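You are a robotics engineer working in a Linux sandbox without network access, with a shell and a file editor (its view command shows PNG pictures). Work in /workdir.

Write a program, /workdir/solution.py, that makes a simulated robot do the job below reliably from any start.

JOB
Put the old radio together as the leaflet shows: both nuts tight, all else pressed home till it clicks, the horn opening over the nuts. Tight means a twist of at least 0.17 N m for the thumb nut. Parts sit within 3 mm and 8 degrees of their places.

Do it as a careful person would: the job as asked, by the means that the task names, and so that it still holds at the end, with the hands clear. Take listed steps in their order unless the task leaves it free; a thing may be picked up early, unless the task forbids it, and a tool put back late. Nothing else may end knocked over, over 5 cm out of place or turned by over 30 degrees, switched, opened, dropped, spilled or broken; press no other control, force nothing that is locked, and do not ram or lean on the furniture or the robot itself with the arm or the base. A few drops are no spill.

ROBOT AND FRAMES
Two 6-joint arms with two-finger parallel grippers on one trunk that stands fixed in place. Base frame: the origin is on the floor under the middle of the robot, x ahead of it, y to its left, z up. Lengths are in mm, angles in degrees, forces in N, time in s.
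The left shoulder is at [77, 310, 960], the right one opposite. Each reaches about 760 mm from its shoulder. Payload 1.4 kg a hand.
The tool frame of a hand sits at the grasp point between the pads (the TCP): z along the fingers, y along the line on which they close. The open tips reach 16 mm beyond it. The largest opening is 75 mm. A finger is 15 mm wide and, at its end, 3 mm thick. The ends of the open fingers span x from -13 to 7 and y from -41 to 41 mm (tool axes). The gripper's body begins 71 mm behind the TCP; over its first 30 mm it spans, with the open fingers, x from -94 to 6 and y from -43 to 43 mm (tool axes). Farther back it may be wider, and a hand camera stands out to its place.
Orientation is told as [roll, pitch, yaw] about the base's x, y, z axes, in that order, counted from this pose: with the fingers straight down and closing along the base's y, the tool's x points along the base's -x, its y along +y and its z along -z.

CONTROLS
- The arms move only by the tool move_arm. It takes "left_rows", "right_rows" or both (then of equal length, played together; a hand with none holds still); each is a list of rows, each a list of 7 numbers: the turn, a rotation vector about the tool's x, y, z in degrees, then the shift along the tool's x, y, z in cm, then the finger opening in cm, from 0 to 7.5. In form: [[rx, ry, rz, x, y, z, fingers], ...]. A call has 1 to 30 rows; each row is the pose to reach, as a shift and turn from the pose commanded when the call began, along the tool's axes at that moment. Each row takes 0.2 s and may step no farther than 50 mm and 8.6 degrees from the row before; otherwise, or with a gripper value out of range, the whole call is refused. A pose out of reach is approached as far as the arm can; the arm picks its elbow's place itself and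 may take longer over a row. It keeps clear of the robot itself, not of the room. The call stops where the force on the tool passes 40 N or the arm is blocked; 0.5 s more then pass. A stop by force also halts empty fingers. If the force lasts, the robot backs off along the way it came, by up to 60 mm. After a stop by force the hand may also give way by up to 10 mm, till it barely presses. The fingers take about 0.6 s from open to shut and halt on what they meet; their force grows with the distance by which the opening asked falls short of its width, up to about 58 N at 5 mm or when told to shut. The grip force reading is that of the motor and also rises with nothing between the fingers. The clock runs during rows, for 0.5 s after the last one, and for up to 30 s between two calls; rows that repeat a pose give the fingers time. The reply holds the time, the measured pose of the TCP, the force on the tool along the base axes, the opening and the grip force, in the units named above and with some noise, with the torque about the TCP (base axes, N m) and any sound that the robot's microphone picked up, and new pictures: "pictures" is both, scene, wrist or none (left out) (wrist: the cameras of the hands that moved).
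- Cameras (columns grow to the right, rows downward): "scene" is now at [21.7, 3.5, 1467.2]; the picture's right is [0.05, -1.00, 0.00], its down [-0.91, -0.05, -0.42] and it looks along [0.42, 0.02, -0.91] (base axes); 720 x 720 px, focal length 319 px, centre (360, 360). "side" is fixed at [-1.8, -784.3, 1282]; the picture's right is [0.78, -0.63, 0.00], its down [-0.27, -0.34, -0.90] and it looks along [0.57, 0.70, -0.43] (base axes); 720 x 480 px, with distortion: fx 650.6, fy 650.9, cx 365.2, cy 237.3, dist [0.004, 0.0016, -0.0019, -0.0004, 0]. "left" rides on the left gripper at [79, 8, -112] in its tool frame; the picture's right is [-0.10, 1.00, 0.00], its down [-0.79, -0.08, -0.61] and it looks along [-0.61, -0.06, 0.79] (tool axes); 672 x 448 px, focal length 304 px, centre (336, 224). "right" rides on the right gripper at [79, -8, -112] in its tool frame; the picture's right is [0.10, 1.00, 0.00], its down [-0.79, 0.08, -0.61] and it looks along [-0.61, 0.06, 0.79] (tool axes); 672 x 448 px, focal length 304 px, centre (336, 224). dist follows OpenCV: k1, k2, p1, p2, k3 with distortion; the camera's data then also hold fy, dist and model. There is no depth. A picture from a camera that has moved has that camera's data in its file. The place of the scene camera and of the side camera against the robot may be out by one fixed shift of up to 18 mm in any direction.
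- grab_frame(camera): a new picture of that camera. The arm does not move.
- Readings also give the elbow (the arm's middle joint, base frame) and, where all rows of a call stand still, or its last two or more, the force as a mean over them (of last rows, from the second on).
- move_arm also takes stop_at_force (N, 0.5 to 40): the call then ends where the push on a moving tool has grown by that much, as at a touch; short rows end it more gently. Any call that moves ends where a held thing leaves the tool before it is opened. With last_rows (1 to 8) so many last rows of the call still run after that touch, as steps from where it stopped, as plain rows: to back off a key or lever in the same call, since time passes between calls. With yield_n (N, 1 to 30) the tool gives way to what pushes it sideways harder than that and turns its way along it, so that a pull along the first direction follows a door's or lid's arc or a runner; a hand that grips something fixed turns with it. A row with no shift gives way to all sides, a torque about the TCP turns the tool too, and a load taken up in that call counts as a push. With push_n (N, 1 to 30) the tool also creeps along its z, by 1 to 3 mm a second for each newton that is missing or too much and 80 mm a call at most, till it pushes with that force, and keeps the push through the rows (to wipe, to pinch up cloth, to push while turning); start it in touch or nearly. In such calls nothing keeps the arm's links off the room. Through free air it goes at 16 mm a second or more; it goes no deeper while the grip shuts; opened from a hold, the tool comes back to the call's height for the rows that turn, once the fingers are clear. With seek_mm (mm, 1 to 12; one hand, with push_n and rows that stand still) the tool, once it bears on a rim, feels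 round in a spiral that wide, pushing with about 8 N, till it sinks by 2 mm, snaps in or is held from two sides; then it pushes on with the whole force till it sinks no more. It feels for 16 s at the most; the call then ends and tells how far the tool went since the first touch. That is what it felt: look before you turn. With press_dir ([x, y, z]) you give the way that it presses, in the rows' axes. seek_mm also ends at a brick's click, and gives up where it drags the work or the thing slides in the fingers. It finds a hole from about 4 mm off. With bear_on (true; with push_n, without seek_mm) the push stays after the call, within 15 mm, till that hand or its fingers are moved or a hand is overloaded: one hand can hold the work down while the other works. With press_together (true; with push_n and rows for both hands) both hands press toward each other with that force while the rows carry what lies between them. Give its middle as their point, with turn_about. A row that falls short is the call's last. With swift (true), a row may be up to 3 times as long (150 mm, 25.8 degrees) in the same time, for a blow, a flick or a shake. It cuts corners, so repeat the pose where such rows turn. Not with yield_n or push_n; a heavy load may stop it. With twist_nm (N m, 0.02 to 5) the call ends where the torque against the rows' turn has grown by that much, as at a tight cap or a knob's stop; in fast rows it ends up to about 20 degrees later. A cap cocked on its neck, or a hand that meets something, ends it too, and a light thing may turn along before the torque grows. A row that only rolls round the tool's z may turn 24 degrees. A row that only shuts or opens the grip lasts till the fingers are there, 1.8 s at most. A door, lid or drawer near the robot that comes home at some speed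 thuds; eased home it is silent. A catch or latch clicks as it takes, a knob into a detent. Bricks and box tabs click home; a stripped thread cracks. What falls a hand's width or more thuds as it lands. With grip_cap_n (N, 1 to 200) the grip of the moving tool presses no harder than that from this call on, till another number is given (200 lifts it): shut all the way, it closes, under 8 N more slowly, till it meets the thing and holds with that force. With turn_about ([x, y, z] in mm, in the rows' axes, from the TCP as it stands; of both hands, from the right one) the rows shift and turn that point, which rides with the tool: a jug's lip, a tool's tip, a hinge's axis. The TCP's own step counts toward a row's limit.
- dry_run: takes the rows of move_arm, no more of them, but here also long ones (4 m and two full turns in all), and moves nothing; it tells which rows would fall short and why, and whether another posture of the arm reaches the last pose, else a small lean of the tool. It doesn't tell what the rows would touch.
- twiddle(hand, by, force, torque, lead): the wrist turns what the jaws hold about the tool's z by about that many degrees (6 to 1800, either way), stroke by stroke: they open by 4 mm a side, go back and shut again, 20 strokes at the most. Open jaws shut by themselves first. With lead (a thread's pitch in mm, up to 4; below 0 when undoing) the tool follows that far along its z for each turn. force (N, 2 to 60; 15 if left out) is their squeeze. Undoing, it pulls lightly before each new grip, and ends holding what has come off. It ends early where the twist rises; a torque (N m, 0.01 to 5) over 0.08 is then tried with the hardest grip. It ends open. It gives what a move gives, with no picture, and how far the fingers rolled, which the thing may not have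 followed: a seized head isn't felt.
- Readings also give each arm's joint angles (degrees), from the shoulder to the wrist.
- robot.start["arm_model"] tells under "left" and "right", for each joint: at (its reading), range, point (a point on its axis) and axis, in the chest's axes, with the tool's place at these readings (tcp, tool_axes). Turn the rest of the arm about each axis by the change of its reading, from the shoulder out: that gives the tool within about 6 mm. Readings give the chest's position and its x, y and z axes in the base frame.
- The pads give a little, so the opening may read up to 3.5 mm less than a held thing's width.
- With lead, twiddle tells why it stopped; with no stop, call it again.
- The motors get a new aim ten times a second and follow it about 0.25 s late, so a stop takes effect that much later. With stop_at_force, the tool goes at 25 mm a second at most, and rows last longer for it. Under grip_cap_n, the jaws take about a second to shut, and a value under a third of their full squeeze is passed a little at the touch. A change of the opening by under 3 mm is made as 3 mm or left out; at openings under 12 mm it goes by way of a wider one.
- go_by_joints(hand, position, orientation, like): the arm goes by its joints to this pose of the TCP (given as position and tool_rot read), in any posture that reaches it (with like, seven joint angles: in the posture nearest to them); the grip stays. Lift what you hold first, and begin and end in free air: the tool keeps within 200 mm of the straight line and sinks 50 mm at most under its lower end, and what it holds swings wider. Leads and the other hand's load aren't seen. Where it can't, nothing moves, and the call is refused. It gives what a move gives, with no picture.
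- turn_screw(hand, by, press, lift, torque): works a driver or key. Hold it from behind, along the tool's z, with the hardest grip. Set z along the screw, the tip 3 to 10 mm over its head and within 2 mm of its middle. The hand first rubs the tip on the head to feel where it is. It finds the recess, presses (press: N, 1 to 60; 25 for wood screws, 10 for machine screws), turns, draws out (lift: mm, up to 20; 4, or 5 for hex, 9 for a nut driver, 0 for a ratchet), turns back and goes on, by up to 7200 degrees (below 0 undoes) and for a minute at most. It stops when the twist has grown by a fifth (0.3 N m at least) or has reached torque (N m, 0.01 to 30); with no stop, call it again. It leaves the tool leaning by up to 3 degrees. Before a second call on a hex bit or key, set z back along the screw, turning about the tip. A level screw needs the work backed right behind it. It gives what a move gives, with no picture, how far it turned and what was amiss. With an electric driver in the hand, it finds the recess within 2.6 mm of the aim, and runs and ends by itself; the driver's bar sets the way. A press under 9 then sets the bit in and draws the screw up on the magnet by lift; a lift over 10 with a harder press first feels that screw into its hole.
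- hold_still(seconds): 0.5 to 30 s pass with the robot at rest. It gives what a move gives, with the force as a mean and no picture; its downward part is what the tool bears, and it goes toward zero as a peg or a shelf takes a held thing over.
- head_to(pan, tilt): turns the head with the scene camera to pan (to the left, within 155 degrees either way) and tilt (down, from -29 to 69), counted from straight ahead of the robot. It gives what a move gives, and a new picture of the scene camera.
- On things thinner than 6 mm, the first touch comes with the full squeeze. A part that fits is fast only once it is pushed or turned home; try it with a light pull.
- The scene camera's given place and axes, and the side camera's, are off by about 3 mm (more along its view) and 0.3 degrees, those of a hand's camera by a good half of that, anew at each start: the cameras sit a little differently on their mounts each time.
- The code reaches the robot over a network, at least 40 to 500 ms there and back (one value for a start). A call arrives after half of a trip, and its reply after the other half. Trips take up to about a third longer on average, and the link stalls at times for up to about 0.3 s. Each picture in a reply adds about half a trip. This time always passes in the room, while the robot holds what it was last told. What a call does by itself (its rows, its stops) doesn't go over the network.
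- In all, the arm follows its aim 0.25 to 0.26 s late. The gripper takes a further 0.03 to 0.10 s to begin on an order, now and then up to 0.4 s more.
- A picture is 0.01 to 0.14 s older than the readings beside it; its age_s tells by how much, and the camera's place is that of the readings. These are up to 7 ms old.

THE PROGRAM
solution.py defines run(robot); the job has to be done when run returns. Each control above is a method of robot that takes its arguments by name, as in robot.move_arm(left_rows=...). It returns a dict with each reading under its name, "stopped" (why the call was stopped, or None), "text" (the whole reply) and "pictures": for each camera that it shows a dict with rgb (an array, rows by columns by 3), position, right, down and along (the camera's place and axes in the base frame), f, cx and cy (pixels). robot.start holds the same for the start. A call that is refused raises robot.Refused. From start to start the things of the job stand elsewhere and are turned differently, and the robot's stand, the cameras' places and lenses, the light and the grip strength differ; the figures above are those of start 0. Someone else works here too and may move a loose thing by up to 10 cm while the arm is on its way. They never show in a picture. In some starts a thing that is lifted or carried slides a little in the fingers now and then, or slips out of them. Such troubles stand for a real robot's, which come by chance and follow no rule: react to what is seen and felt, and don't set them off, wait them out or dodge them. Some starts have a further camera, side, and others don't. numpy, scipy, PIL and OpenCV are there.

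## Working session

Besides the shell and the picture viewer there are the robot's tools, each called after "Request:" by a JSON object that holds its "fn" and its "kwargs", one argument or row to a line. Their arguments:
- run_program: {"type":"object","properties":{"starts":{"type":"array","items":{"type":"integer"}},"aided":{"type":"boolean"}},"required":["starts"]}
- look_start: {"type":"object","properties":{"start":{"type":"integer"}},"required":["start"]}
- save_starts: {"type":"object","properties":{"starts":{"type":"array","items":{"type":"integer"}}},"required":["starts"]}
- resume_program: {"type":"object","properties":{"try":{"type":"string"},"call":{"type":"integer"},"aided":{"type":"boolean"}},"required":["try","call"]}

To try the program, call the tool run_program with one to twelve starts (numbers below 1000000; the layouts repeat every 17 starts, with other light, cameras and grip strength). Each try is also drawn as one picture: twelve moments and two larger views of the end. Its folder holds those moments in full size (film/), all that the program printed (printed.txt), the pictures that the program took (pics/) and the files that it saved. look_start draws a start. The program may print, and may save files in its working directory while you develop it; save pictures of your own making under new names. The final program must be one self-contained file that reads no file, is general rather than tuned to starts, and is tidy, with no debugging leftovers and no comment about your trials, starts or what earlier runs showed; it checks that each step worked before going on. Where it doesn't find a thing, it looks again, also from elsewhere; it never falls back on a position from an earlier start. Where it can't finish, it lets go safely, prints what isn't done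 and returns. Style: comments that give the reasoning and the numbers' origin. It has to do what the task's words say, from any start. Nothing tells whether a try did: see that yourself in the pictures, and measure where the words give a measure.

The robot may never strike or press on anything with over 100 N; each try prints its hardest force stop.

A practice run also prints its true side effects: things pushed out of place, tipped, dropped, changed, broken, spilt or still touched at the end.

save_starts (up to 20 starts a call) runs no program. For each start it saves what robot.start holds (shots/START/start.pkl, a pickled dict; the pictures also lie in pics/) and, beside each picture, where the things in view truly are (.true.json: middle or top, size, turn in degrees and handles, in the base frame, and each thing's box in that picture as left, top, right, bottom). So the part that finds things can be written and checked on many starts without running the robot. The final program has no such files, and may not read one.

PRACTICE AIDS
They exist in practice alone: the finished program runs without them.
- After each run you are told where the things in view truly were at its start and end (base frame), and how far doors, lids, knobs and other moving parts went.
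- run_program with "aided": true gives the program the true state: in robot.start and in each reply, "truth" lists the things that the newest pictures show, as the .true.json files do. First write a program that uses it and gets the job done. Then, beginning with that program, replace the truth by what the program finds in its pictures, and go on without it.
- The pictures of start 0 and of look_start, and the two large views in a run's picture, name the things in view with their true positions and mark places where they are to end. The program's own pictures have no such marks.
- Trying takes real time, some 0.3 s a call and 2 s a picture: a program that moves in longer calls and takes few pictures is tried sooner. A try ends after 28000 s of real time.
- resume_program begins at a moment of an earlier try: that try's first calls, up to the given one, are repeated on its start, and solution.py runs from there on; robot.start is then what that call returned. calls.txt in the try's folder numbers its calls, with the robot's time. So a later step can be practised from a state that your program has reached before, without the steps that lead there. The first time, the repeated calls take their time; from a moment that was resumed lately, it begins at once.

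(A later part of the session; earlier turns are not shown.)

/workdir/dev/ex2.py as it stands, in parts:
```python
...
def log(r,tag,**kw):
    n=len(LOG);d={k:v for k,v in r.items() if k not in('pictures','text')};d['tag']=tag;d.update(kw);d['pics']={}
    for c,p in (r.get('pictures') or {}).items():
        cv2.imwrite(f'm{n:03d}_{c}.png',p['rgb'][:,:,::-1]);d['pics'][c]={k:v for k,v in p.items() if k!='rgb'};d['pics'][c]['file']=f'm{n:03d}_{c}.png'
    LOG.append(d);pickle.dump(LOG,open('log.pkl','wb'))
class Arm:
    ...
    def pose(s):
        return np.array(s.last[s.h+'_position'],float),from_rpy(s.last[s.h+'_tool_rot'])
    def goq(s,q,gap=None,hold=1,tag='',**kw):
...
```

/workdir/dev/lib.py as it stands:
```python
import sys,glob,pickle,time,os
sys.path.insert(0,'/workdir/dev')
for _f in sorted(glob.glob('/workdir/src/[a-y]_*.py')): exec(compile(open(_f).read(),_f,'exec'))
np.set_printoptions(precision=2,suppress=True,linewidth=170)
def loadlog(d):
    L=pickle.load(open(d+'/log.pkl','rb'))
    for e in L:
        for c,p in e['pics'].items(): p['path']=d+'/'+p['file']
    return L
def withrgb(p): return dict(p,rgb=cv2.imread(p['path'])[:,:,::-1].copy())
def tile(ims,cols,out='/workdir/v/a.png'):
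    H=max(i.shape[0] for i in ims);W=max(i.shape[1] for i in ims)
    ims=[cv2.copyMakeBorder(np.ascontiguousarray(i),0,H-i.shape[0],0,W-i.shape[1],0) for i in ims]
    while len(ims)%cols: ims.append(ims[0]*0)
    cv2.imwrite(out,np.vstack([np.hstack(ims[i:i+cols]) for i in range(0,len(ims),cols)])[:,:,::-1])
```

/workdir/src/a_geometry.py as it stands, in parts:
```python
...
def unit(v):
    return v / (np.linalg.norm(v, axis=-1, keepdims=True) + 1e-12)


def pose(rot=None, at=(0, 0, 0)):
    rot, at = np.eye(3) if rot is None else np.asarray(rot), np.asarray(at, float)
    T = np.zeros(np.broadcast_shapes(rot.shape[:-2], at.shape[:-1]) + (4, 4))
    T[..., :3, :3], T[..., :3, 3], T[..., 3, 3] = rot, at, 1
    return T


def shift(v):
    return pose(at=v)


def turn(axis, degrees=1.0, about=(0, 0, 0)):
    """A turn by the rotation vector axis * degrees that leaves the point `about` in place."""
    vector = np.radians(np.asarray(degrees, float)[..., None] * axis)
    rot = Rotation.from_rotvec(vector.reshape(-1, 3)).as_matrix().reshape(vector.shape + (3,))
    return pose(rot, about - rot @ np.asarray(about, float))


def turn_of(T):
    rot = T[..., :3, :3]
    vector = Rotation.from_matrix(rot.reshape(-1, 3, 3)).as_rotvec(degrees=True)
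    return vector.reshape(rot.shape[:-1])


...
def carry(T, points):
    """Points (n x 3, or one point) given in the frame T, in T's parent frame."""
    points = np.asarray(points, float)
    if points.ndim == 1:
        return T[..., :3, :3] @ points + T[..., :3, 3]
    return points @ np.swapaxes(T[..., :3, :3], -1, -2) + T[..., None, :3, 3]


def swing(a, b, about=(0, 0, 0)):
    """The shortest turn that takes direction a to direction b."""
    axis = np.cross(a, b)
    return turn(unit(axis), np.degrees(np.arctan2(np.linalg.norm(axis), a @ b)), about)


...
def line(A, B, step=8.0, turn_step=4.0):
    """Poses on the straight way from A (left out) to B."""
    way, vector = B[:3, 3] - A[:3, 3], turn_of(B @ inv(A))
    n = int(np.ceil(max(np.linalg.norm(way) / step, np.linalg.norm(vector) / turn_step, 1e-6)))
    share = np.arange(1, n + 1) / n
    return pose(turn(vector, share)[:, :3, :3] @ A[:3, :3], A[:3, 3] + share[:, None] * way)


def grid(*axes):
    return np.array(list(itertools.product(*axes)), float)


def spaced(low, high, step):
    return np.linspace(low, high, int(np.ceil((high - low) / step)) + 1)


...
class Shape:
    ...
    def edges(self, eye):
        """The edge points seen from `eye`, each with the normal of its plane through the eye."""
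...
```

View /workdir/v/a.png

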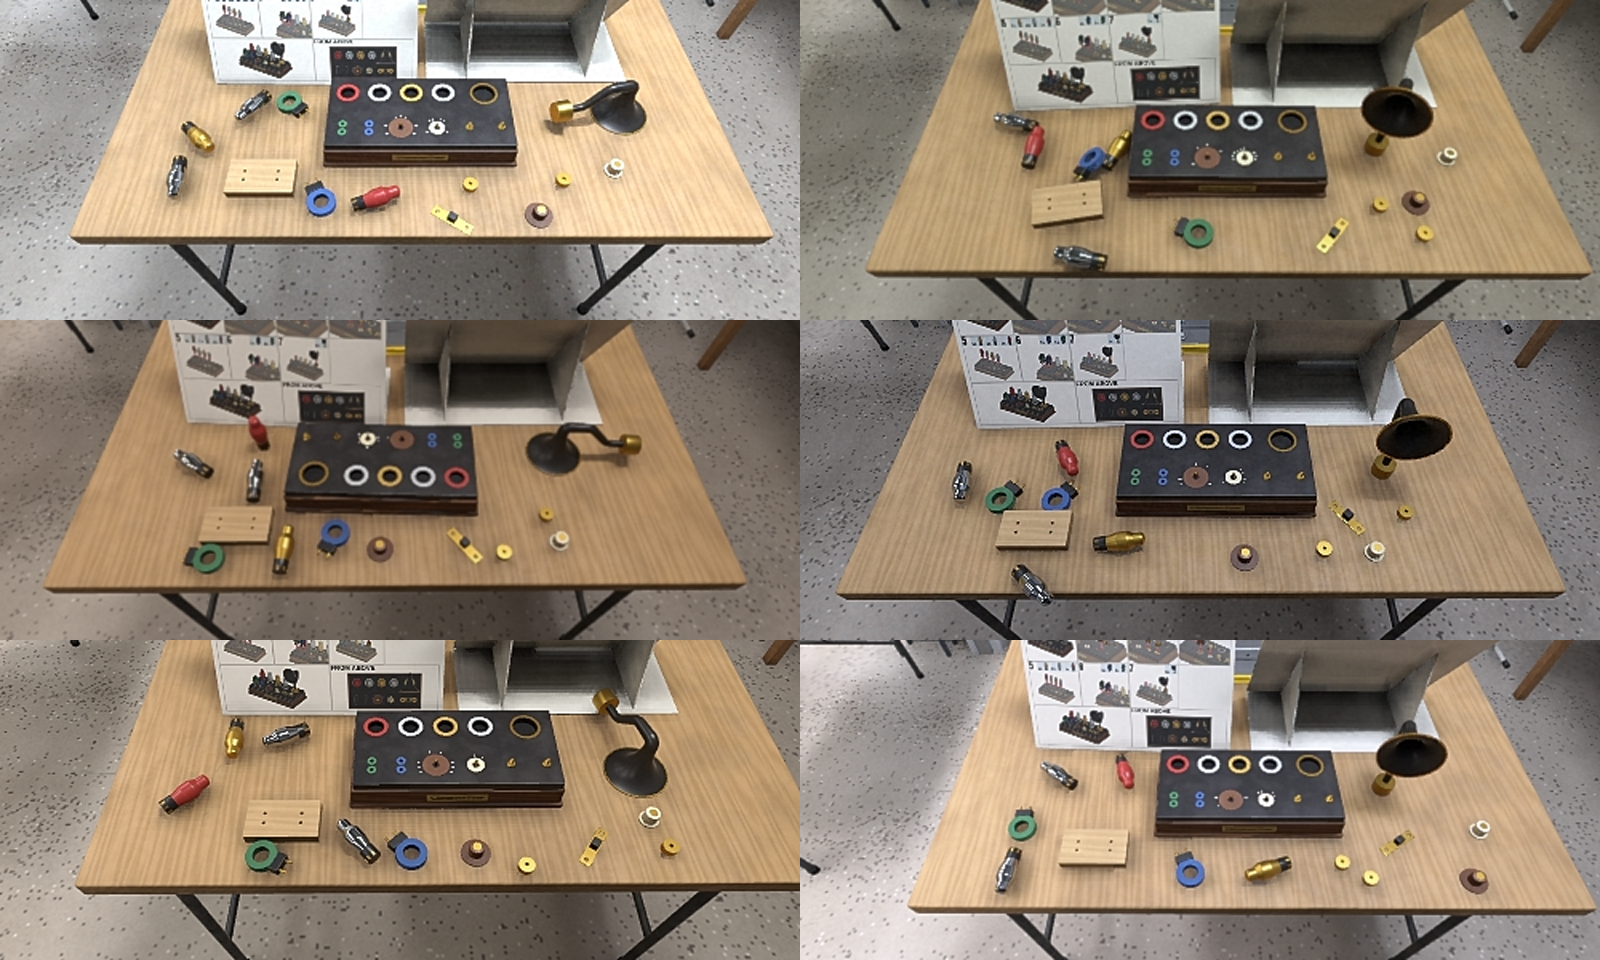

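```bash
cd /workdir && cat > src/c_vision.py <<'E'


# ---------------------------------------------------------------------------------------------
# Seeing. A shape is first matched by its colours, then fitted by its edges.
# ---------------------------------------------------------------------------------------------

# log(red / green), log(green / blue) and log(brightness), each less the table's, so that a
# camera's cast and the light drop out. Mean and spread of the pixels of each material.
PALETTE = [
    (WOOD, (0.00, 0.00, -0.02), (0.04, 0.06, 0.16)),
    (WOOD, (0.03, 0.05, -0.45), (0.05, 0.10, 0.22)),
    (BRASS, (0.00, 0.75, -0.15), (0.10, 0.25, 0.35)),
    (BRASS, (-0.15, 0.35, 0.25), (0.08, 0.20, 0.15)),
    (BLACK, (-0.20, -0.35, -1.15), (0.08, 0.14, 0.35)),
    (CHROME, (-0.22, -0.36, -0.45), (0.08, 0.12, 0.55)),
    (RED, (0.85, -0.30, -0.35), (0.22, 0.14, 0.25)),
    (GREEN, (-0.75, 0.00, -0.50), (0.20, 0.14, 0.30)),
    (BLUE, (-0.65, -0.85, -0.45), (0.15, 0.18, 0.30)),
    (BROWN, (0.15, -0.25, -0.60), (0.10, 0.12, 0.30)),
    (CREAM, (-0.20, -0.22, 0.15), (0.06, 0.09, 0.30)),
    (WHITE, (-0.25, -0.36, 0.35), (0.05, 0.07, 0.20)),
    (PINE, (-0.02, -0.02, 0.14), (0.03, 0.05, 0.07)),
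]


class View:
    """A picture, the pose of its camera (x right, y down, z ahead) and which pixels count."""

    def __init__(self, picture, T=None):
        if T is None:
            axes = np.array([picture[k] for k in ("right", "down", "along")]).T
            T = pose(Rotation.from_matrix(axes).as_matrix(), picture["position"])
        self.T, self.f = T, picture["f"]
        self.centre = np.array([picture["cx"], picture["cy"]]) - 0.5
        self.rgb = cv2.GaussianBlur(picture["rgb"].astype(np.float32), (0, 0), 0.6)
        self.free = np.ones(self.rgb.shape[:2], np.uint8)
        self.evidence = None

    @property
    def eye(self):
        return self.T[:3, 3]

    def project(self, points):
        p = carry(inv(self.T), points)
        return p[..., :2] / np.maximum(p[..., 2:], 20) * self.f + self.centre, p[..., 2]

    def ray(self, pixels):
        flat = (np.asarray(pixels) - self.centre) / self.f
        return unit(np.concatenate([flat, np.ones(flat.shape[:-1] + (1,))], -1) @ self.T[:3, :3].T)

    def on_level(self, pixels, z):
        ray = self.ray(pixels)
        return self.eye + ray * (z - self.eye[2]) / np.minimum(ray[..., 2:], -1e-3)

    def at(self, image, pixels):
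        """The image's values at these pixels, zero outside of it."""
        u, v = np.round(pixels).astype(int).T
        inside = (u >= 0) & (v >= 0) & (u < image.shape[1]) & (v < image.shape[0])
        return (image[v * inside, u * inside].T * inside).T

    def hide_hull(self, points, margin):
        pixels, depth = self.project(points)
        if depth.max() > 20:
            hull = cv2.convexHull(np.round(np.clip(pixels, -5000, 5000)).astype(np.int32))
            cv2.fillConvexPoly(self.free, hull, 0)
            cv2.polylines(self.free, [hull], True, 0, 2 * margin + 1)

    def hide(self, shape, T, margin=1.5):
        """Leaves out the pixels of a known thing, and `margin` mm round them."""
        pixels, depth = self.project(carry(T, shape.points))
        u, v = np.round(pixels[(depth > 20) & (self.at(self.free + 1, pixels) > 0)]).astype(int).T
        if len(u):
            covered = np.zeros_like(self.free)
            covered[v, u] = 1
            scale = self.f / max(np.median(depth), 60)
            size = 2 * int(round((margin + 0.5 * shape.fine) * scale)) + 1
            self.free[cv2.dilate(covered, np.ones((size, size))) > 0] = 0

    def read_colours(self, table_points, wood=None):
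        """Weighs for each pixel and material how much better it fits than the picture's mix.

        Gives the table's colour, from those of `table_points` that look like wood, else `wood`.
        """
        r, g, b = np.log(self.rgb + 8).transpose(2, 0, 1)
        tone = np.dstack([r - g, g - b, np.log(self.rgb.mean(2) + 8)])
        pixels, depth = self.project(table_points)
        seen = self.at(tone, pixels[(depth > 20) & (self.at(self.free, pixels) > 0)])
        seen = seen[(seen[:, 0] > 0.08) & (seen[:, 1] > 0.15) & (seen[:, 2] > 4)]
        if len(seen) >= 30 or wood is None:
            wood = np.median(seen, 0)
        self.tone = tone - wood
        fits = np.zeros((PINE + 1,) + self.free.shape, np.float32)
        for colour, mean, spread in PALETTE:
            off = (((self.tone - np.float32(mean)) / np.float32(spread)) ** 2).sum(2)
            # Student's t with five degrees of freedom forgives glints and mixed pixels.
            fit = (1 + off / 5) ** -4 / np.prod(spread)
            fits[colour] += fit / sum(entry[0] == colour for entry in PALETTE)
        fits += 0.05
        mix = np.maximum((fits / fits.sum(0))[:, ::4, ::4].mean((1, 2)), 0.04)
        self.evidence = np.log(0.15 + 0.85 * fits / np.tensordot(mix / mix.sum(), fits, 1))
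        return wood

    def cover(self, shape, T, step):
        """The pixels, `step` apart, that the shape covers, and the material at each."""
        eye = carry(inv(T), self.eye)
        facing = ((eye - shape.points) * shape.normals).sum(1) > 0
        pixels, depth = self.project(carry(T, shape.points[facing]))
        order = np.argsort(depth)
        cells = np.round(pixels[order] / step).astype(int)
        first = np.unique(cells @ [1, 100000], return_index=True)[1]
        return cells[first] * step, shape.colours[facing][order[first]]

    def match(self, shape, poses, reach, grain=None):
        """The best of the poses, each also slid in the picture by up to `reach` mm.

        Gives the pose, the slide in pixels, the sum of the evidence and the agreeing share.
        """
        middle = carry(poses[0], shape.middle)
        scale = self.f / max(self.project(middle)[1], 60)
        step = int(max(1, round(scale * (grain or shape.radius / 20))))
        n = int(np.ceil(reach * scale / step))
        covers = [self.cover(shape, T, step) for T in poses]
        pixels = np.vstack([c[0] for c in covers])
        size = np.array(self.free.shape[::-1])
        low = np.clip(pixels.min(0), -n * step, size) - n * step
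        high = np.clip(pixels.max(0), 0, size + n * step) + n * step
        u, v = [np.arange(a, max(b, a + 2 * n * step) + 1, step) for a, b in zip(low, high)]
        inside = np.outer((v >= 0) & (v < size[1]), (u >= 0) & (u < size[0]))
        rows, columns = np.ix_(np.clip(v, 0, size[1] - 1), np.clip(u, 0, size[0] - 1))
        evidence = self.evidence[:, rows, columns] * (self.free[rows, columns] * inside)
        windows = sliding_window_view(evidence, (2 * n + 1, 2 * n + 1), (1, 2))
        # Of equally good slides the shortest is wanted.
        slides = np.stack(np.meshgrid(*[np.arange(-n, n + 1)] * 2), -1)
        toll = 0.02 * np.linalg.norm(slides, axis=2)
        best = (poses[0], np.zeros(2), -np.inf, 0.0)
        for T, (pixels, colours) in zip(poses, covers):
            cells = (pixels - low) // step - n
            some = ((cells >= 0) & (cells < windows.shape[2:0:-1])).all(1)
            each = windows[colours[some], cells[some, 1], cells[some, 0]]
            sums = each.sum(0) - toll
            k = np.unravel_index(sums.argmax(), sums.shape)
            if sums[k] * step ** 2 > best[2]:
                each = each[:, k[0], k[1]]
                share = (each > 0).sum() / max((each != 0).sum(), 0.4 * len(pixels))
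                best = (T, slides[k] * step, sums[k] * step ** 2, share)
        return best

    def slid(self, shape, T, slide, how):
        """The pose moved by `slide` pixels: on its "level", "across" the view, or "swung"."""
        middle = carry(T, shape.middle)
        pixel = self.project(middle)[0]
        if how == "level":
            return shift(self.on_level(pixel + slide, middle[2]) - self.on_level(pixel, middle[2])) @ T
        swung = swing(self.ray(pixel), self.ray(pixel + slide), self.eye)
        return swung @ T if how == "swung" else shift(carry(swung, middle) - middle) @ T

    def fit(self, shape, T, frame, spread, widths=(1.5, 1.5, 1.0, 1.0, 0.8, 0.8)):
        """Moves the pose till the shape's edges lie on the picture's.

        spread: how unsure the pose is about (degrees) and along (mm) the axes of `frame`.
        widths: how far off, in pixels, an edge is sought in each round.
        Gives the pose, the share of the visible edge that was found, and the weight matrix that
        the picture lends to these six moves.
        """
        total, prior = np.zeros(6), 1 / np.array(spread, float) ** 2
        for width in widths:
            points, normals = shape.edges(carry(inv(T), self.eye))
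            points, normals = carry(T, points), normals @ T[:3, :3].T
            pixels, depth = self.project(points)
            seen = (depth > 40) & (self.at(self.free, pixels) > 0)
            if seen.sum() < 12:
                return T, 0.0, np.zeros((6, 6))
            points, normals, pixels, depth = points[seen], normals[seen], pixels[seen], depth[seen]
            across = (normals @ self.T[:3, :3])[:, :2]
            steps = np.arange(-3 * width - 0.5, 3 * width + 0.6, 0.5)
            probes = pixels[:, None] + steps[:, None] * unit(across)[:, None]
            rgb = cv2.remap(self.rgb, probes.astype(np.float32), None, cv2.INTER_LINEAR,
                            borderMode=cv2.BORDER_REPLICATE)
            change = rgb[:, 2:] - rgb[:, :-2]
            grey = change.mean(2, keepdims=True)
            # A change of hue counts double, as shading and glints hardly alter it.
            sharp = grey[..., 0] ** 2 + 4 * ((change - grey) ** 2).mean(2)
            sharp /= (rgb.mean((1, 2))[:, None] + 20) ** 2
            pull = (sharp / (sharp.max(1, keepdims=True) + 0.03 ** 2)) ** 2
            pull *= np.exp(-0.5 * (steps[1:-1] / width) ** 2)
            off, found = (pull @ steps[1:-1]) / (pull.sum(1) + 1e-9), pull.max(1)
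            slopes = normals * (self.f / depth / np.linalg.norm(across, axis=1))[:, None]
            slopes = slopes @ frame[:3, :3]
            slopes = np.c_[np.radians(np.cross(carry(inv(frame), points), slopes)), slopes]
            # Errors along an edge go together, so all points count as 40 of 0.3 px at most.
            weights = found * min(1, 40 / (found.sum() + 1e-9)) / 0.3 ** 2
            weight = slopes.T @ (slopes * weights[:, None])
            move = np.linalg.solve(weight + np.diag(prior), slopes.T @ (weights * off) - prior * total)
            total += move
            T = frame @ shift(move[3:]) @ turn(move[:3]) @ inv(frame) @ T
        return T, np.mean((found > 0.4) & (np.abs(off) < 0.7)), weight
E
cat >> dev/lib.py <<'E'
def overlay(view,items,pad=12,size=(400,300),flip=False,rgb=None):
    im=np.clip(view.rgb,0,255).astype(np.uint8) if rgb is None else rgb
    im=im.copy();im[view.free==0]=im[view.free==0]*.75+(0,0,30)
    U=[view.project(carry(T,s.edges(carry(inv(T),view.eye))[0]))[0] for s,T in items];uv=np.vstack(U)
    lo=np.clip(uv.min(0)-pad,0,np.array(im.shape[1::-1])-20).astype(int);hi=np.maximum(uv.max(0)+pad,lo+20).astype(int);im=im[lo[1]:hi[1],lo[0]:hi[0]]
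    k=min(size[0]/im.shape[1],size[1]/im.shape[0]);im=cv2.resize(im,None,fx=k,fy=k,interpolation=cv2.INTER_CUBIC)
    for a in np.round((uv-lo+.5)*k-.5).astype(int):
        if 0<=a[0]<im.shape[1] and 0<=a[1]<im.shape[0]: im[a[1]:a[1]+1+(k>3),a[0]:a[0]+1+(k>3)]=(0,255,255)
    return im[::-1,::-1] if flip else im
def scenes():
    for d in sorted(glob.glob('/workdir/runs/00[467]_*')):
        L=loadlog(d)
        if len(L)>3: yield d,withrgb(L[3]['pics']['scene']),L[0]['truth']
E
cat > dev/t1.py <<'E'
exec(open('/workdir/dev/lib.py').read())
ims=[]
for d,p,truth in scenes():
    t0=time.time();v=View(p);w=v.read_colours(grid(range(330,650,15),range(-450,450,15),[740]))
    t1=time.time()
    poses=shift((550,0,804))@turn(Z,np.arange(0,360,6))
    T,slide,score,share=v.match(CABINET,poses,200,8);T=v.slid(CABINET,T,slide,'level')
    t2=time.time()
    poses=np.array([T@shift(z*Z)@turn(Z,a+b) for a in(0,180) for b in(-3,-1.5,0,1.5,3) for z in(0,)])
    T,slide,score,share=v.match(CABINET,poses,15,2.5);T=v.slid(CABINET,T,slide,'level')
    t3=time.time()
    T,sup,W=v.fit(CABINET,T,shift(T[:3,3]),(.3,.3,2,10,10,15),(1.5,1.5,1.5,1,1,1,1,1,.8,.8))
    c=truth[0]
    print(d[-8:],w,'%.0f %.2f %.2f'%(score,share,sup),T[:3,3]-c['centre']-[0,0,25],turn_of(T),c['yaw']+90,np.diff([t0,t1,t2,t3,time.time()]))
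    ims.append(overlay(v,[(CABINET,T)]))
tile(ims[:12],4)
E
python dev/t1.py
```

```text
_start10 [0.23 0.33 5.08] 5351 0.82 0.85 [ 5.43 -0.7   4.82] [ 0.08 -0.08 -0.34] 0.0 [0.38 0.5  0.09 0.51]
_start15 [0.26 0.35 5.02] 7575 0.84 0.84 [ 1.2  -2.84  8.25] [ 0.12 -0.14 -0.14] 0.0 [0.3  0.58 0.09 0.05]
_start17 [0.14 0.22 5.29] 5984 0.85 0.80 [ 5.99  4.13 14.44] [ 0.08 -0.31 -0.07] 0.0 [0.26 0.51 0.11 0.05]
_start18 [0.16 0.29 5.03] 5855 0.85 0.84 [-6.82 -7.65 11.14] [ 0.11  0.07 -0.35] 0.0 [0.34 0.52 0.08 0.05]
_start19 [0.21 0.3  4.94] 6335 0.84 0.83 [-1.91 -1.16 13.58] [ -0.61  -0.01 178.45] 178.0 [0.31 0.54 0.09 0.06]
_start20 [0.15 0.21 4.97] 6059 0.86 0.84 [-4.67 -8.77  8.4 ] [-0.15 -0.02 -0.28] 0.0 [0.31 0.6  0.09 0.05]
_start21 [0.19 0.29 5.06] 8065 0.88 0.79 [ 9.4  -4.24  9.31] [ 0.06 -0.11  0.08] 0.0 [0.32 0.6  0.09 0.05]
_start22 [0.16 0.21 5.18] 5324 0.82 0.82 [-6.58 -0.94  5.67] [ 0.09  0.29 -0.2 ] 0.0 [0.26 0.39 0.09 0.06]
_start23 [0.24 0.34 5.09] 8865 0.86 0.86 [-0.14  1.87 11.98] [ 0.04 -0.02 -0.04] 0.0 [0.36 0.68 0.11 0.05]
_start24 [0.18 0.3  5.15] 6246 0.85 0.82 [-0.25 10.24 12.59] [ 0.13 -0.2   1.02] 1.0 [0.31 0.55 0.08 0.06]
_start25 [0.21 0.36 4.98] 7356 0.87 0.86 [ 7.76 -6.   14.72] [ 0.01 -0.27 -0.28] 0.0 [0.29 0.57 0.1  0.06]
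_start26 [0.21 0.34 5.04] 6840 0.84 0.87 [-7.2  -1.05 10.76] [ 0.11 -0.06  1.16] 1.0 [0.27 0.57 0.1  0.05]
_start28 [0.19 0.36 5.12] 5392 0.88 0.80 [-4.08  3.36 13.13] [ 0.03 -0.15  0.33] 0.0 [0.28 0.52 0.08 0.06]
_start29 [0.13 0.39 4.33] -5484 0.22 0.83 [-2.16  5.45  8.44] [ 0.15 -0.03 -0.47] 0.0 [0.33 0.52 0.08 0.05]
_start31 [0.13 0.22 5.26] 5675 0.82 0.82 [ 7.98 -4.83 13.19] [-0.01 -0.01  0.05] 0.0 [0.31 0.49 0.08 0.05]
_start33 [0.18 0.28 5.05] 5187 0.82 0.84 [ 3.23  9.02 10.38] [ 0.07  0.08 -0.11] 0.0 [0.29 0.48 0.08 0.05]
```

View /workdir/v/a.png

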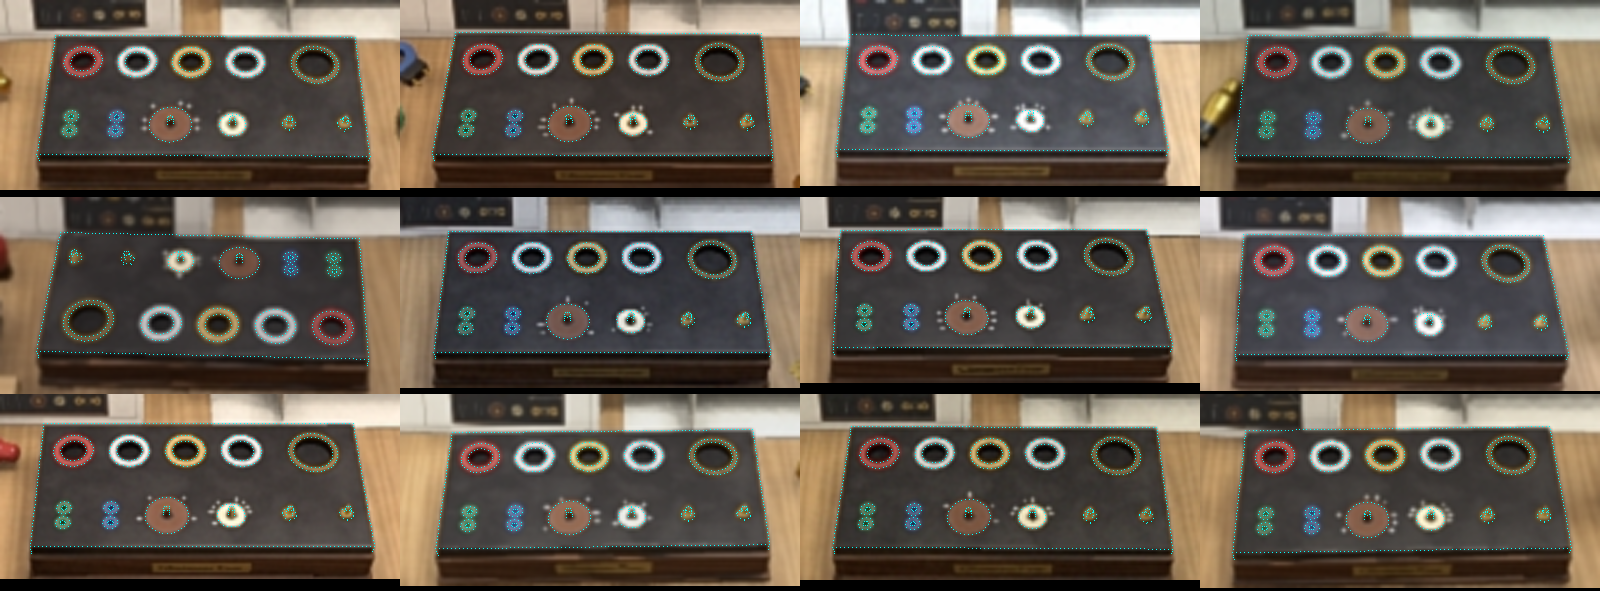

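```bash
cd /workdir && python - <<'E'
s=open('src/c_vision.py').read()
s=s.replace('''        Gives the table's colour, from those of `table_points` that look like wood, else `wood`.
''','''        Gives the table's colour as seen at `table_points`, or `wood` where too few of them show.
''')
s=s.replace('''        seen = seen[(seen[:, 0] > 0.08) & (seen[:, 1] > 0.15) & (seen[:, 2] > 4)]
        if len(seen) >= 30 or wood is None:
            wood = np.median(seen, 0)
''','''        if len(seen) >= 60 or wood is None:
            # Shadows and most things are darker than the table.
            wood = np.median(seen[seen[:, 2] >= np.percentile(seen[:, 2], 35)], 0)
''')
open('src/c_vision.py','w').write(s)
E
cat > src/d_arm.py <<'E'


# ---------------------------------------------------------------------------------------------
# The arms. Joints: swing, shoulder, elbow, wrist pitch, wrist yaw, roll. The lengths and
# ranges are those of robot.start["arm_model"].
# ---------------------------------------------------------------------------------------------

UPPER_ARM, FOREARM, WRIST, HAND = 264.0, np.array([245.0, 0, 60]), 74.0, np.array([44, 0, 166.3])
FINGERS_DOWN = np.diag([-1.0, 1, -1, 1])
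STRETCHED = np.degrees(np.arctan2(FOREARM[2], FOREARM[0]))
# Besides the ranges: the elbow grows sluggish within 12 degrees of straight, and near a wrist
# yaw of 90 the pitch and the roll fall into one line.
JOINTS_LOW = np.array([-100, -86, STRETCHED + 12, -88, -78, -118])
JOINTS_HIGH = np.array([100, 116, 170, 88, 78, 118])
# How far each joint's friction lets the command stand off before it follows, in degrees.
JOINT_PLAY = np.array([0.25, 0.25, 0.25, 0.3, 0.3, 0.3])
# Degrees that shoulder, elbow and wrist droop unread per metre of lever of the hand's weight.
DROOP = np.array([2.0, 6.0, 3.0])


def about(axis, degrees):
    """turn() for one of the three axes, quick on large stacks."""
    i, j = (axis + 1) % 3, (axis + 2) % 3
    T = np.zeros(np.shape(degrees) + (4, 4))
    T[..., axis, axis] = T[..., 3, 3] = 1
    T[..., i, i] = T[..., j, j] = np.cos(np.radians(degrees))
    T[..., j, i] = np.sin(np.radians(degrees))
    T[..., i, j] = -T[..., j, i]
    return T


def finger_section(z):
    """A finger is a wedge: its extent along the tool's x, and its thickness, at this z."""
    return -1 - 0.85 * (16 - z), 7.0, np.interp(z, [-49, -18, 16], [25, 6, 3])


def hand_balls(gap):
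    """Balls (x, y, z, radius) in the tool's frame that fill the hand and its camera."""
    balls = []
    for z in (14.5, 11, 7, 2, -4, -11, -18, -27, -38, -50, -62):
        back, front, thick = finger_section(z)
        r = thick / 2
        for x in spaced(back + r, front - r, max(4, (16 - z) / 3)):
            balls += [(x, side * (gap / 2 + r), z, r) for side in (-1, 1)]
    balls += [(x, y, -83, 18) for x, y in grid((-76, -54, -32, -10), (-25, 0, 25))]
    balls += [(x, y, z, 7) for x, y, z in grid((-87, 1), (-36, 36), (-72, -94))]
    balls += [(-44, 0, -120, 36), (-44, 0, -166, 48), (10, 0, -130, 14), (35, 0, -128, 14),
              (60, 0, -125, 14), (85, 0, -120, 27)]
    return np.array(balls, float)


def hand_hulls(gap):
    """Convex pieces, in the tool's frame, of what the hand hides from its own camera."""
    def section(z, side):
        back, front, thick = finger_section(z)
        return grid((back, front), side * (gap / 2 + np.array([0, thick])), [z])

    return [grid((-94, 8), (-45, 45), (-62, -110))] + [
        np.vstack([section(z, side) for z in zs])
        for side in (-1, 1) for zs in ((16, -18), (-18, -49, -71))]


class Arm:
    """One arm. Outwardly it deals in true joint angles and poses, not in the motors' readings."""

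    def __init__(self, robot, name):
        self.robot, self.name, self.side = robot, name, 1 if name == "left" else -1
        self.base = np.array([60, 300 * self.side, 960.0])
        self.parked = np.array([55 * self.side, 0, 90, 80, 0, 0.0])
        self.reply, self.gap, self.lead = robot.start, 75.0, np.zeros(6)
        # Where the camera is meant to sit, from the task's figures.
        s = self.side
        axes = np.array([[-0.098 * s, 0.9952, 0], [-0.7868, -0.0773 * s, -0.6124],
                         [-0.6094, -0.0603 * s, 0.7906]]).T
        self.mount = pose(Rotation.from_matrix(axes).as_matrix(), (79, 7.7 * s, -112.3))
        # Found by calibration: joint offsets (6), extra droop (3), the camera's turn and shift.
        self.errors = np.zeros(15)
        self.wood = None

    def links(self, q):
        """The frames of the elbow, the wrist's pitch joint and the tool."""
        q = np.moveaxis(np.asarray(q, float), -1, 0)
        elbow = (shift(self.base) @ about(2, q[0]) @ shift(20 * X) @ about(1, q[1])
                 @ shift(UPPER_ARM * Z) @ about(1, q[2] - 90))
        wrist = elbow @ shift(FOREARM) @ about(1, q[3] - 90)
        return elbow, wrist, (wrist @ shift(-WRIST * Z) @ about(0, q[4]) @ FINGERS_DOWN
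                              @ about(2, q[5]) @ shift(HAND))

    def tool(self, q=None):
        return self.links(self.q if q is None else q)[2]

    def joints(self, T):
        """The joint angles for tool poses; the elbow reads 0 for those out of reach."""
        centre, x, z = carry(T, -HAND) - self.base, T[..., :3, 0], T[..., :3, 2]
        swung = np.arctan2(centre[..., 1], centre[..., 0])
        out = np.stack([np.cos(swung), np.sin(swung), 0 * swung], -1)
        left = np.cross(Z, out)
        yaw = (z * left).sum(-1)
        along = unit(z - left * yaw[..., None])
        ahead = (along * out).sum(-1)
        r, h = (centre * out).sum(-1) - 20 - WRIST * ahead, centre[..., 2] - WRIST * along[..., 2]
        fore = np.linalg.norm(FOREARM)
        cos = (r * r + h * h - UPPER_ARM ** 2 - fore ** 2) / (2 * UPPER_ARM * fore)
        bend = np.arccos(np.clip(cos, -1, 1))
        shoulder = np.arctan2(r, h) - np.arctan2(fore * np.sin(bend), UPPER_ARM + fore * np.cos(bend))
        elbow = bend + np.radians(STRETCHED)
        pitch = np.arctan2(-along[..., 2], ahead) - shoulder - elbow + np.pi / 2
        x0 = np.cross(left, along)
        roll = np.arctan2((x * np.cross(z, x0)).sum(-1), (x * x0).sum(-1))
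        return np.degrees(np.stack([swung, shoulder, elbow * (cos < 1), pitch,
                                    np.arcsin(np.clip(yaw, -1, 1)), roll], -1))

    def bias(self, q, errors=None):
        """What the joints truly stand at less what they read."""
        errors = self.errors if errors is None else errors
        elbow, wrist, tool = self.links(q)
        reach = [np.linalg.norm((p - self.base)[..., :2], axis=-1) / 1000 for p in
                 (elbow[..., :3, 3], wrist[..., :3, 3], carry(tool, (-44, 0, -130)))]
        levers = np.stack([reach[2] + reach[0], reach[2] - reach[0], reach[2] - reach[1]], -1)
        bias = np.zeros(np.shape(q)) + errors[:6]
        bias[..., 1:4] += levers * (DROOP + errors[6:9])
        return bias

    def slack(self, q):
        """Degrees left to the nearest end of a range, as the joint stands and as it reads."""
        both = np.stack([q, q - self.errors[:6] - [0, 1, 2, 0, 0, 0]])
        return np.minimum(both - JOINTS_LOW, JOINTS_HIGH - both).min((0, -1))

    @property
    def read(self):
        """The joints' readings, by way of the tool's pose, which is given more finely."""
        rot = Rotation.from_euler("xyz", self.reply[self.name + "_tool_rot"], degrees=True)
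        return self.joints(pose(rot.as_matrix(), self.reply[self.name + "_position"]) @ FINGERS_DOWN)

    @property
    def q(self):
        return self.read + self.bias(self.read)

    @property
    def opening(self):
        return self.reply[self.name + "_finger_gap"]

    def camera(self, read, errors=None):
        errors = self.errors if errors is None else errors
        return (self.tool(read + self.bias(read, errors)) @ shift(errors[12:]) @ self.mount
                @ turn(errors[9:12]))
E
cat > dev/t2.py <<'E'
exec(open('/workdir/dev/lib.py').read())
class R: pass
out=[]
for d,cab in(('runs/004_start10',(535,10,804)),('runs/004_start15',(535,60,804))):
  L=loadlog(d);r=R();r.start=L[0];A={h:Arm(r,h) for h in('left','right')}
  for e in L:
    if e['tag'] not in('view','again'): continue
    a=A[e['hand']];a.reply=e;t0=time.time()
    v=View(withrgb(e['pics'][a.name]),a.camera(a.read))
    for h in hand_hulls(a.opening): v.hide_hull(carry(a.tool(),h),3)
    P=grid(range(330,440,10),range(-450,450,10),[740]);P=np.vstack([P,grid(range(440,640,10),[y+cab[1] for y in range(-450,450,10) if abs(y)>260],[740])])
    a.wood=v.read_colours(P,a.wood if a.wood is not None else np.array([.23,.33,5]))
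    T0=shift(cab);t1=time.time()
    ray=unit(T0[:3,3]-v.eye)
    T,slide,score,share=v.match(CABINET,turn(ray,np.arange(-6,7,2),v.eye)@T0,45,4);T=v.slid(CABINET,T,slide,'swung')
    T,slide,score,share=v.match(CABINET,turn(ray,np.arange(-2,2.1,1),v.eye)@T,8,2);T=v.slid(CABINET,T,slide,'swung');t2=time.time()
    T,sup,W=v.fit(CABINET,T,shift(T[:3,3]),(3,3,3,10,10,10),(3,3,2,2,1.5,1.5,1,1,1,.8,.8))
    D=T0@inv(T)
    print(e['pics'][a.name]['file'],a.wood,'%.2f %.2f'%(share,sup),turn_of(D),carry(D,v.eye)-v.eye,np.diff([t0,t1,t2,time.time()]))
    out.append(dict(d=d,h=a.name,e=e,read=a.read,cam=inv(T)@v.T,W=W,sup=sup,T=T,im=overlay(v,[(CABINET,T)],size=(500,330),flip=True),free=v.free))
pickle.dump(out,open('dev/cab2.pkl','wb'))
E
python dev/t2.py > /tmp/o.txt; awk 'NR%3==0' /tmp/o.txt
```

```text
m011_left.png [0.27 0.35 5.11] 0.45 0.50 [-4.19 -1.35  3.85] [-2.12  7.39 -2.13] [0.15 0.09 0.04]
m016_left.png [0.27 0.36 5.07] 0.39 0.49 [-5.24 -1.86  4.24] [-6.66  6.35 -7.65] [0.14 0.08 0.04]
m019_left.png [0.28 0.36 4.92] 0.39 0.78 [-3.24 -3.44  3.97] [-10.21   4.02   7.64] [0.15 0.1  0.04]
m022_left.png [0.27 0.36 5.23] 0.85 0.87 [-2.49 -0.39  3.29] [-0.47 -5.48 10.76] [0.15 0.11 0.05]
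m027_left.png [0.27 0.37 5.1 ] 0.85 0.91 [-1.95 -0.25  3.67] [ 2.95 -5.42 15.79] [0.17 0.13 0.06]
m030_left.png [0.27 0.36 5.09] 0.87 0.91 [-3.6  -0.89  3.42] [  3.65 -11.08  13.17] [0.17 0.12 0.06]
m033_left.png [0.27 0.36 5.13] 0.69 0.90 [-1.39 -1.    4.16] [-4.32 -3.56 14.11] [0.18 0.14 0.07]
m038_left.png [0.26 0.36 5.07] 0.68 0.95 [-1.95 -1.38  4.33] [ 4.28 -4.13 16.9 ] [0.18 0.12 0.06]
m041_left.png [0.27 0.36 5.08] 0.43 0.17 [-5.74 20.03 -4.5 ] [ 7.63 -9.31  7.58] [0.16 0.11 0.04]
m051_right.png [0.23 0.33 4.91] 0.80 0.63 [ 1.57 -1.53 -1.54] [ 1.97 -3.49  8.54] [0.17 0.1  0.05]
m055_right.png [0.22 0.31 5.05] 0.73 0.84 [ 0.2  -0.87 -1.78] [ 3.53  0.05 16.09] [0.15 0.11 0.06]
m059_right.png [0.23 0.33 4.93] 0.85 0.90 [ 0.76 -1.09 -1.73] [ 1.72  4.05 12.76] [0.16 0.16 0.07]
m062_right.png [0.23 0.34 4.9 ] 0.89 0.87 [ 1.36 -1.27 -1.44] [ 6.    6.11 10.54] [0.17 0.11 0.07]
m066_right.png [0.23 0.35 4.9 ] 0.86 0.91 [ 1.11 -1.57 -1.94] [ 8.19  4.12 16.19] [0.18 0.11 0.06]
m070_right.png [0.23 0.35 4.95] 0.54 0.23 [-6.12 -7.88 -6.32] [-6.75 -1.93 -3.57] [0.15 0.1  0.05]
m073_right.png [0.23 0.34 4.93] 0.77 0.86 [ 1.08 -2.27 -1.99] [ 8.02  0.57 16.89] [0.18 0.12 0.05]
m077_right.png [0.24 0.35 4.8 ] 0.56 0.73 [ 0.29 -2.87 -2.23] [ 6.96 -0.86 15.19] [0.17 0.12 0.05]
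m081_right.png [0.23 0.33 4.96] 0.87 0.92 [ 1.53 -1.08 -1.46] [ 9.64  5.85 14.66] [0.17 0.12 0.05]
m009_left.png [0.18 0.31 4.82] 0.48 0.92 [ 0.5   0.37 -2.28] [10.51  3.76 11.73] [0.18 0.13 0.05]
m012_left.png [0.18 0.33 4.93] 0.75 0.89 [-0.06 -0.64 -2.31] [ 7.73  5.92 11.04] [0.15 0.12 0.05]
m017_left.png [0.18 0.33 4.98] 0.81 0.90 [ 0.28 -0.9  -1.99] [ 9.84  6.23 10.09] [0.15 0.11 0.05]
m020_left.png [0.18 0.32 4.98] 0.90 0.86 [ 0.68 -0.13 -2.47] [12.28  5.69  5.37] [0.16 0.1  0.04]
m023_left.png [0.18 0.3  4.94] 0.87 0.90 [ 0.56  0.3  -2.15] [ 7.11  6.37 11.94] [0.14 0.1  0.05]
m028_left.png [0.18 0.32 5.08] 0.84 0.92 [ 0.53 -0.32 -2.32] [ 2.85  4.72 10.3 ] [0.15 0.11 0.05]
m031_left.png [0.18 0.3  4.93] 0.82 0.86 [ 1.2   0.72 -1.73] [4.32 6.15 9.21] [0.15 0.12 0.05]
m034_left.png [0.18 0.32 4.93] 0.79 0.84 [ 0.33 -0.1  -2.05] [ 4.96  2.45 10.31] [0.15 0.09 0.05]
m039_left.png [0.18 0.32 4.97] 0.46 0.76 [ 0.41 -1.79 -2.02] [-0.38 -2.51 13.11] [0.14 0.09 0.04]
m042_left.png [0.19 0.33 4.94] 0.55 0.91 [-0.28 -1.29 -1.9 ] [ 1.13  5.52 13.78] [0.15 0.1  0.05]
m052_right.png [0.17 0.31 5.02] 0.65 0.86 [-0.83 -1.7   2.02] [13.11 -2.43 13.8 ] [0.14 0.12 0.05]
m057_right.png [0.16 0.3  5.04] 0.69 0.81 [-0.81 -2.06  2.09] [15.8  -0.71 15.3 ] [0.15 0.08 0.04]
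m060_right.png [0.16 0.29 5.  ] 0.68 0.87 [-1.02 -2.23  1.6 ] [16.83 -1.82 12.6 ] [0.19 0.13 0.06]
m063_right.png [0.15 0.28 5.09] 0.78 0.87 [-0.9  -2.38  1.91] [15.32 -4.08  5.09] [0.17 0.11 0.06]
m068_right.png [0.15 0.28 5.08] 0.78 0.87 [-1.24 -1.42  1.95] [16.13 -4.85 13.75] [0.16 0.12 0.06]
m071_right.png [0.16 0.31 5.15] 0.90 0.83 [-1.15 -0.51  2.  ] [ 3.93 -6.49  9.35] [0.18 0.12 0.05]
m074_right.png [0.16 0.31 5.04] 0.80 0.90 [-0.92 -1.38  2.02] [ -3.48 -12.94   1.54] [0.17 0.1  0.06]
m079_right.png [0.16 0.29 5.04] 0.79 0.89 [-0.93 -1.97  1.94] [ 4.51 -8.62  7.07] [0.18 0.11 0.04]
m082_right.png [0.16 0.28 5.03] 0.66 0.81 [-0.46 -1.87  2.17] [14.62 -0.94 14.3 ] [0.16 0.12 0.05]
```

```bash
cd /workdir && python - <<'E'
s=open('dev/t2.py').read()
s=s.replace("turn(ray,np.arange(-6,7,2),v.eye)@T0,45,4)","turn(grid(*[(-4.5,-1.5,1.5,4.5)]*3),1,v.eye)@T0,20,5)")
s=s.replace("turn(ray,np.arange(-2,2.1,1),v.eye)@T,8,2)","turn(grid(*[(-1.2,0,1.2)]*3),1,v.eye)@T,8,2.5)")
s=s.replace("(3,3,2,2,1.5,1.5,1,1,1,.8,.8)","(4,3,3,2,2,1.5,1.5,1,1,1,.8,.8)")
open('dev/t2.py','w').write(s)
E
python dev/t2.py > /tmp/o.txt; awk '{for(i=1;i<=NF;i++) if($i ~ /\]$/){s=$(i+2);break}; if (s<0.75) print}' /tmp/o.txt; tail -1 /tmp/o.txt
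cat > dev/t3.py <<'E'
exec(open('/workdir/dev/lib.py').read())
O=[o for o in pickle.load(open('dev/cab2.pkl','rb')) if o['sup']>.78]
print(len(O))
class R: start=None
A={h:Arm(R,h) for h in('left','right')}
keys=sorted(set((o['d'],o['h']) for o in O));ds=sorted(set(k[0] for k in keys))
G={k:[o for o in O if (o['d'],o['h'])==k] for k in keys}
def res(x,mode,show=False):
    out=[];sc=1+x[0]/100
    for n,k in enumerate(keys):
        e=x[12+15*n:27+15*n].copy();c=x[4+4*ds.index(k[0]):][:4];out+=[e[6:9]/mode[0],e[9:12]/.2,e[12:]/2,e[:6]/5];e[6:9]+=x[1:4]
        cab=shift(c[:3]+[535,(10,60)[ds.index(k[0])],804])@turn(Z,c[3])
        cam=np.array([o['cam'] for o in G[k]]);cam[:,:3,3]*=sc;seen=cab@cam;pred=A[k[1]].camera(np.array([o['read'] for o in G[k]]),e)
        r=np.c_[turn_of(seen@inv(pred))/.15,(seen-pred)[:,:3,3]/.7];out.append(r.ravel())
        if show: print(k,c,'rms',r.std(0)*[.15,.15,.15,.7,.7,.7],'\n    ',e[:6],e[6:9]+DROOP,e[9:12],e[12:])
    out.append([x[0]/mode[1],x[6]/mode[2],x[10]/mode[2]])
    return np.concatenate(out)
for mode in((.01,10,100),(5,10,100),(5,.001,100),(5,10,.01)):
    o=least_squares(res,np.zeros(12+15*len(keys)),args=(mode,));print(mode,'cost',o.cost,'scale',o.x[0]);res(o.x,mode,True)
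tile([o['im'] for o in sorted(O,key=lambda o:np.linalg.norm(o['cam'][:3,3]))[:6]],3)
E
python dev/t3.py
```

```text
m011_left.png [0.27 0.35 5.11] 0.43 0.51 [-3.94 -1.66  3.61] [-3.3   8.66  0.31] [0.16 0.58 0.07]
m012_left.png [0.27 0.36 5.07] 0.41 0.53 [-4.42 -1.56  3.55] [-5.09  8.18 -0.22] [0.18 0.61 0.06]
m014_left.png [0.27 0.36 5.11] 0.40 0.50 [-4.54 -1.22  3.59] [-3.26  7.43 -0.43] [0.19 0.62 0.06]
m016_left.png [0.27 0.36 5.07] 0.41 0.52 [-4.44 -1.58  3.85] [-4.76  8.78 -0.03] [0.17 0.63 0.05]
m041_left.png [0.27 0.36 5.08] 0.38 0.12 [-15.65  10.69  -6.33] [-12.78  14.82 -16.81] [0.15 0.63 0.04]
m050_right.png [0.23 0.33 4.89] 0.83 0.53 [ 1.98 -0.92 -1.41] [6.44 0.66 1.55] [0.16 0.61 0.06]
m051_right.png [0.23 0.33 4.91] 0.82 0.66 [ 1.42 -1.48 -1.49] [ 2.01 -3.49  9.82] [0.17 0.54 0.06]
m075_right.png [0.24 0.35 4.78] 0.57 0.74 [ 0.16 -3.14 -2.21] [ 6.52 -0.48 14.94] [0.14 0.55 0.05]
m079_right.png [0.24 0.35 4.81] 0.58 0.74 [ 0.2  -2.84 -1.96] [ 5.96  0.44 14.38] [0.18 0.6  0.05]
m010_left.png [0.2  0.33 4.75] 0.25 0.73 [ 0.19  0.29 -2.02] [12.75  2.26 13.33] [0.17 0.64 0.06]
m039_left.png [0.18 0.32 4.97] 0.40 0.73 [ 0.3  -1.81 -2.07] [-0.6  -1.97 13.31] [0.18 0.66 0.06]
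m073_right.png [0.16 0.31 5.04] 0.67 0.62 [ 0.33 -3.39  2.23] [-3.57 -5.18  7.66] [0.17 0.59 0.06]
m080_right.png [0.15 0.27 5.14] 0.62 0.21 [ 5.25 -7.75 -2.86] [ 4.49 -1.02  0.39] [0.19 0.68 0.07]
m083_right.png [0.15 0.28 4.99] 0.73 0.81 [-1.04 -2.28  1.57] [16.48 -0.01 11.42] [0.17 0.66 0.06]
94
(0.01, 10, 100) cost 441.1493254655613 scale 0.14608638174145017
('runs/004_start10', 'left') [ 0.36 -6.95  2.71 -0.46] rms [0.14 0.19 0.18 0.83 0.7  0.81] 
     [-0.12  0.29 -0.17  0.73 -0.22 -4.01] [ 0.4  -2.98 10.39] [ 0.06 -0.05 -0.  ] [ 0.26 -1.56 -0.59]
('runs/004_start10', 'right') [ 0.36 -6.95  2.71 -0.46] rms [0.11 0.19 0.17 0.67 0.66 0.98] 
     [-0.91  0.03  0.82  0.99 -0.79  1.33] [ 0.4  -2.98 10.39] [0.1  0.14 0.1 ] [-1.35  0.51 -3.67]
('runs/004_start15', 'left') [-7.56  2.    5.87  0.39] rms [0.19 0.17 0.14 0.73 0.87 1.25] 
     [ 0.47  0.01  0.12  2.96 -0.44  2.3 ] [ 0.4  -2.98 10.39] [-0.08  0.1   0.09] [ 1.58 -0.22 -0.97]
('runs/004_start15', 'right') [-7.56  2.    5.87  0.39] rms [0.15 0.17 0.16 1.13 1.16 1.22] 
     [ 0.25  0.13 -0.64  3.   -0.71 -2.8 ] [ 0.4  -2.98 10.39] [ 0.04 -0.13 -0.03] [-0.4  -2.77  3.69]
(5, 10, 100) cost 429.60143683634453 scale 0.18592121950679533
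('runs/004_start10', 'left') [ 0.96 -7.43  2.1  -0.5 ] rms [0.14 0.18 0.18 0.81 0.72 0.76] 
     [-0.12  0.41 -2.71  0.9  -0.23 -3.98] [0.49 5.16 6.7 ] [ 0.06 -0.05 -0.  ] [ 0.25 -1.55 -0.4 ]
('runs/004_start10', 'right') [ 0.96 -7.43  2.1  -0.5 ] rms [0.1  0.19 0.17 0.69 0.65 0.94] 
     [-0.99 -0.06 -0.57  0.94 -0.77  1.29] [ 0.63  1.73 10.6 ] [0.1  0.14 0.1 ] [-1.3   0.42 -3.52]
('runs/004_start15', 'left') [-7.61  1.57  5.77  0.36] rms [0.19 0.17 0.14 0.72 0.89 1.24] 
     [ 0.43  0.26 -0.06  3.01 -0.43  2.3 ] [ 0.07 -2.38  7.6 ] [-0.08  0.1   0.09] [ 1.6  -0.25 -1.3 ]
('runs/004_start15', 'right') [-7.61  1.57  5.77  0.36] rms [0.14 0.15 0.16 1.12 1.16 1.21] 
     [ 0.22 -0.09  1.12  2.77 -0.72 -2.8 ] [ 0.56 -8.4  13.51] [ 0.05 -0.11 -0.02] [-0.29 -2.73  3.63]
(5, 0.001, 100) cost 430.47837544477113 scale 9.433739064974668e-06
('runs/004_start10', 'left') [ 0.89 -7.38  2.13 -0.5 ] rms [0.14 0.18 0.18 0.8  0.71 0.75] 
     [-0.13  0.43 -2.54  0.87 -0.22 -3.99] [0.44 4.67 6.89] [ 0.06 -0.05 -0.  ] [ 0.02 -1.56  0.  ]
('runs/004_start10', 'right') [ 0.89 -7.38  2.13 -0.5 ] rms [0.1  0.19 0.17 0.69 0.65 0.93] 
     [-0.98 -0.01 -0.45  0.93 -0.78  1.3 ] [ 0.56  1.31 10.65] [0.09 0.14 0.1 ] [-1.5   0.44 -3.11]
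('runs/004_start15', 'left') [-7.76  1.68  5.87  0.37] rms [0.19 0.17 0.14 0.75 0.86 1.26] 
     [ 0.43  0.22  0.06  3.   -0.43  2.29] [ 0.08 -2.71  7.78] [-0.08  0.1   0.09] [ 1.41 -0.25 -0.86]
('runs/004_start15', 'right') [-7.76  1.68  5.87  0.37] rms [0.14 0.15 0.16 1.11 1.16 1.22] 
     [ 0.24 -0.09  1.18  2.76 -0.72 -2.79] [ 0.56 -8.61 13.89] [ 0.05 -0.12 -0.02] [-0.49 -2.74  4.07]
(5, 10, 0.01) cost 440.7469960941305 scale 0.22683957936721097
('runs/004_start10', 'left') [ 1.74 -7.76  0.   -0.52] rms [0.14 0.18 0.18 0.87 0.72 0.78] 
     [-0.11  0.7  -2.92  0.71 -0.23 -3.96] [0.32 6.12 5.22] [ 0.06 -0.05 -0.01] [ 0.31 -1.5   0.09]
('runs/004_start10', 'right') [ 1.74 -7.76  0.   -0.52] rms [0.1  0.18 0.17 0.7  0.65 0.94] 
     [-1.06  0.17 -0.55  0.7  -0.77  1.24] [0.49 2.24 8.91] [0.1  0.15 0.12] [-1.19  0.29 -3.22]
('runs/004_start15', 'left') [-5.55  2.67  0.    0.52] rms [0.19 0.17 0.14 0.69 0.78 1.24] 
     [ 0.64  0.88  0.21  2.29 -0.44  2.34] [-0.43 -1.58  4.41] [-0.08  0.09  0.09] [ 1.86 -0.31  0.11]
('runs/004_start15', 'right') [-5.55  2.67  0.    0.52] rms [0.15 0.15 0.16 1.18 1.24 1.25] 
     [ 0.15  0.96  1.45  2.18 -0.66 -3.01] [-0.16 -9.27 12.41] [ 0.05 -0.08  0.01] [ 0.1  -2.85  4.96]
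```

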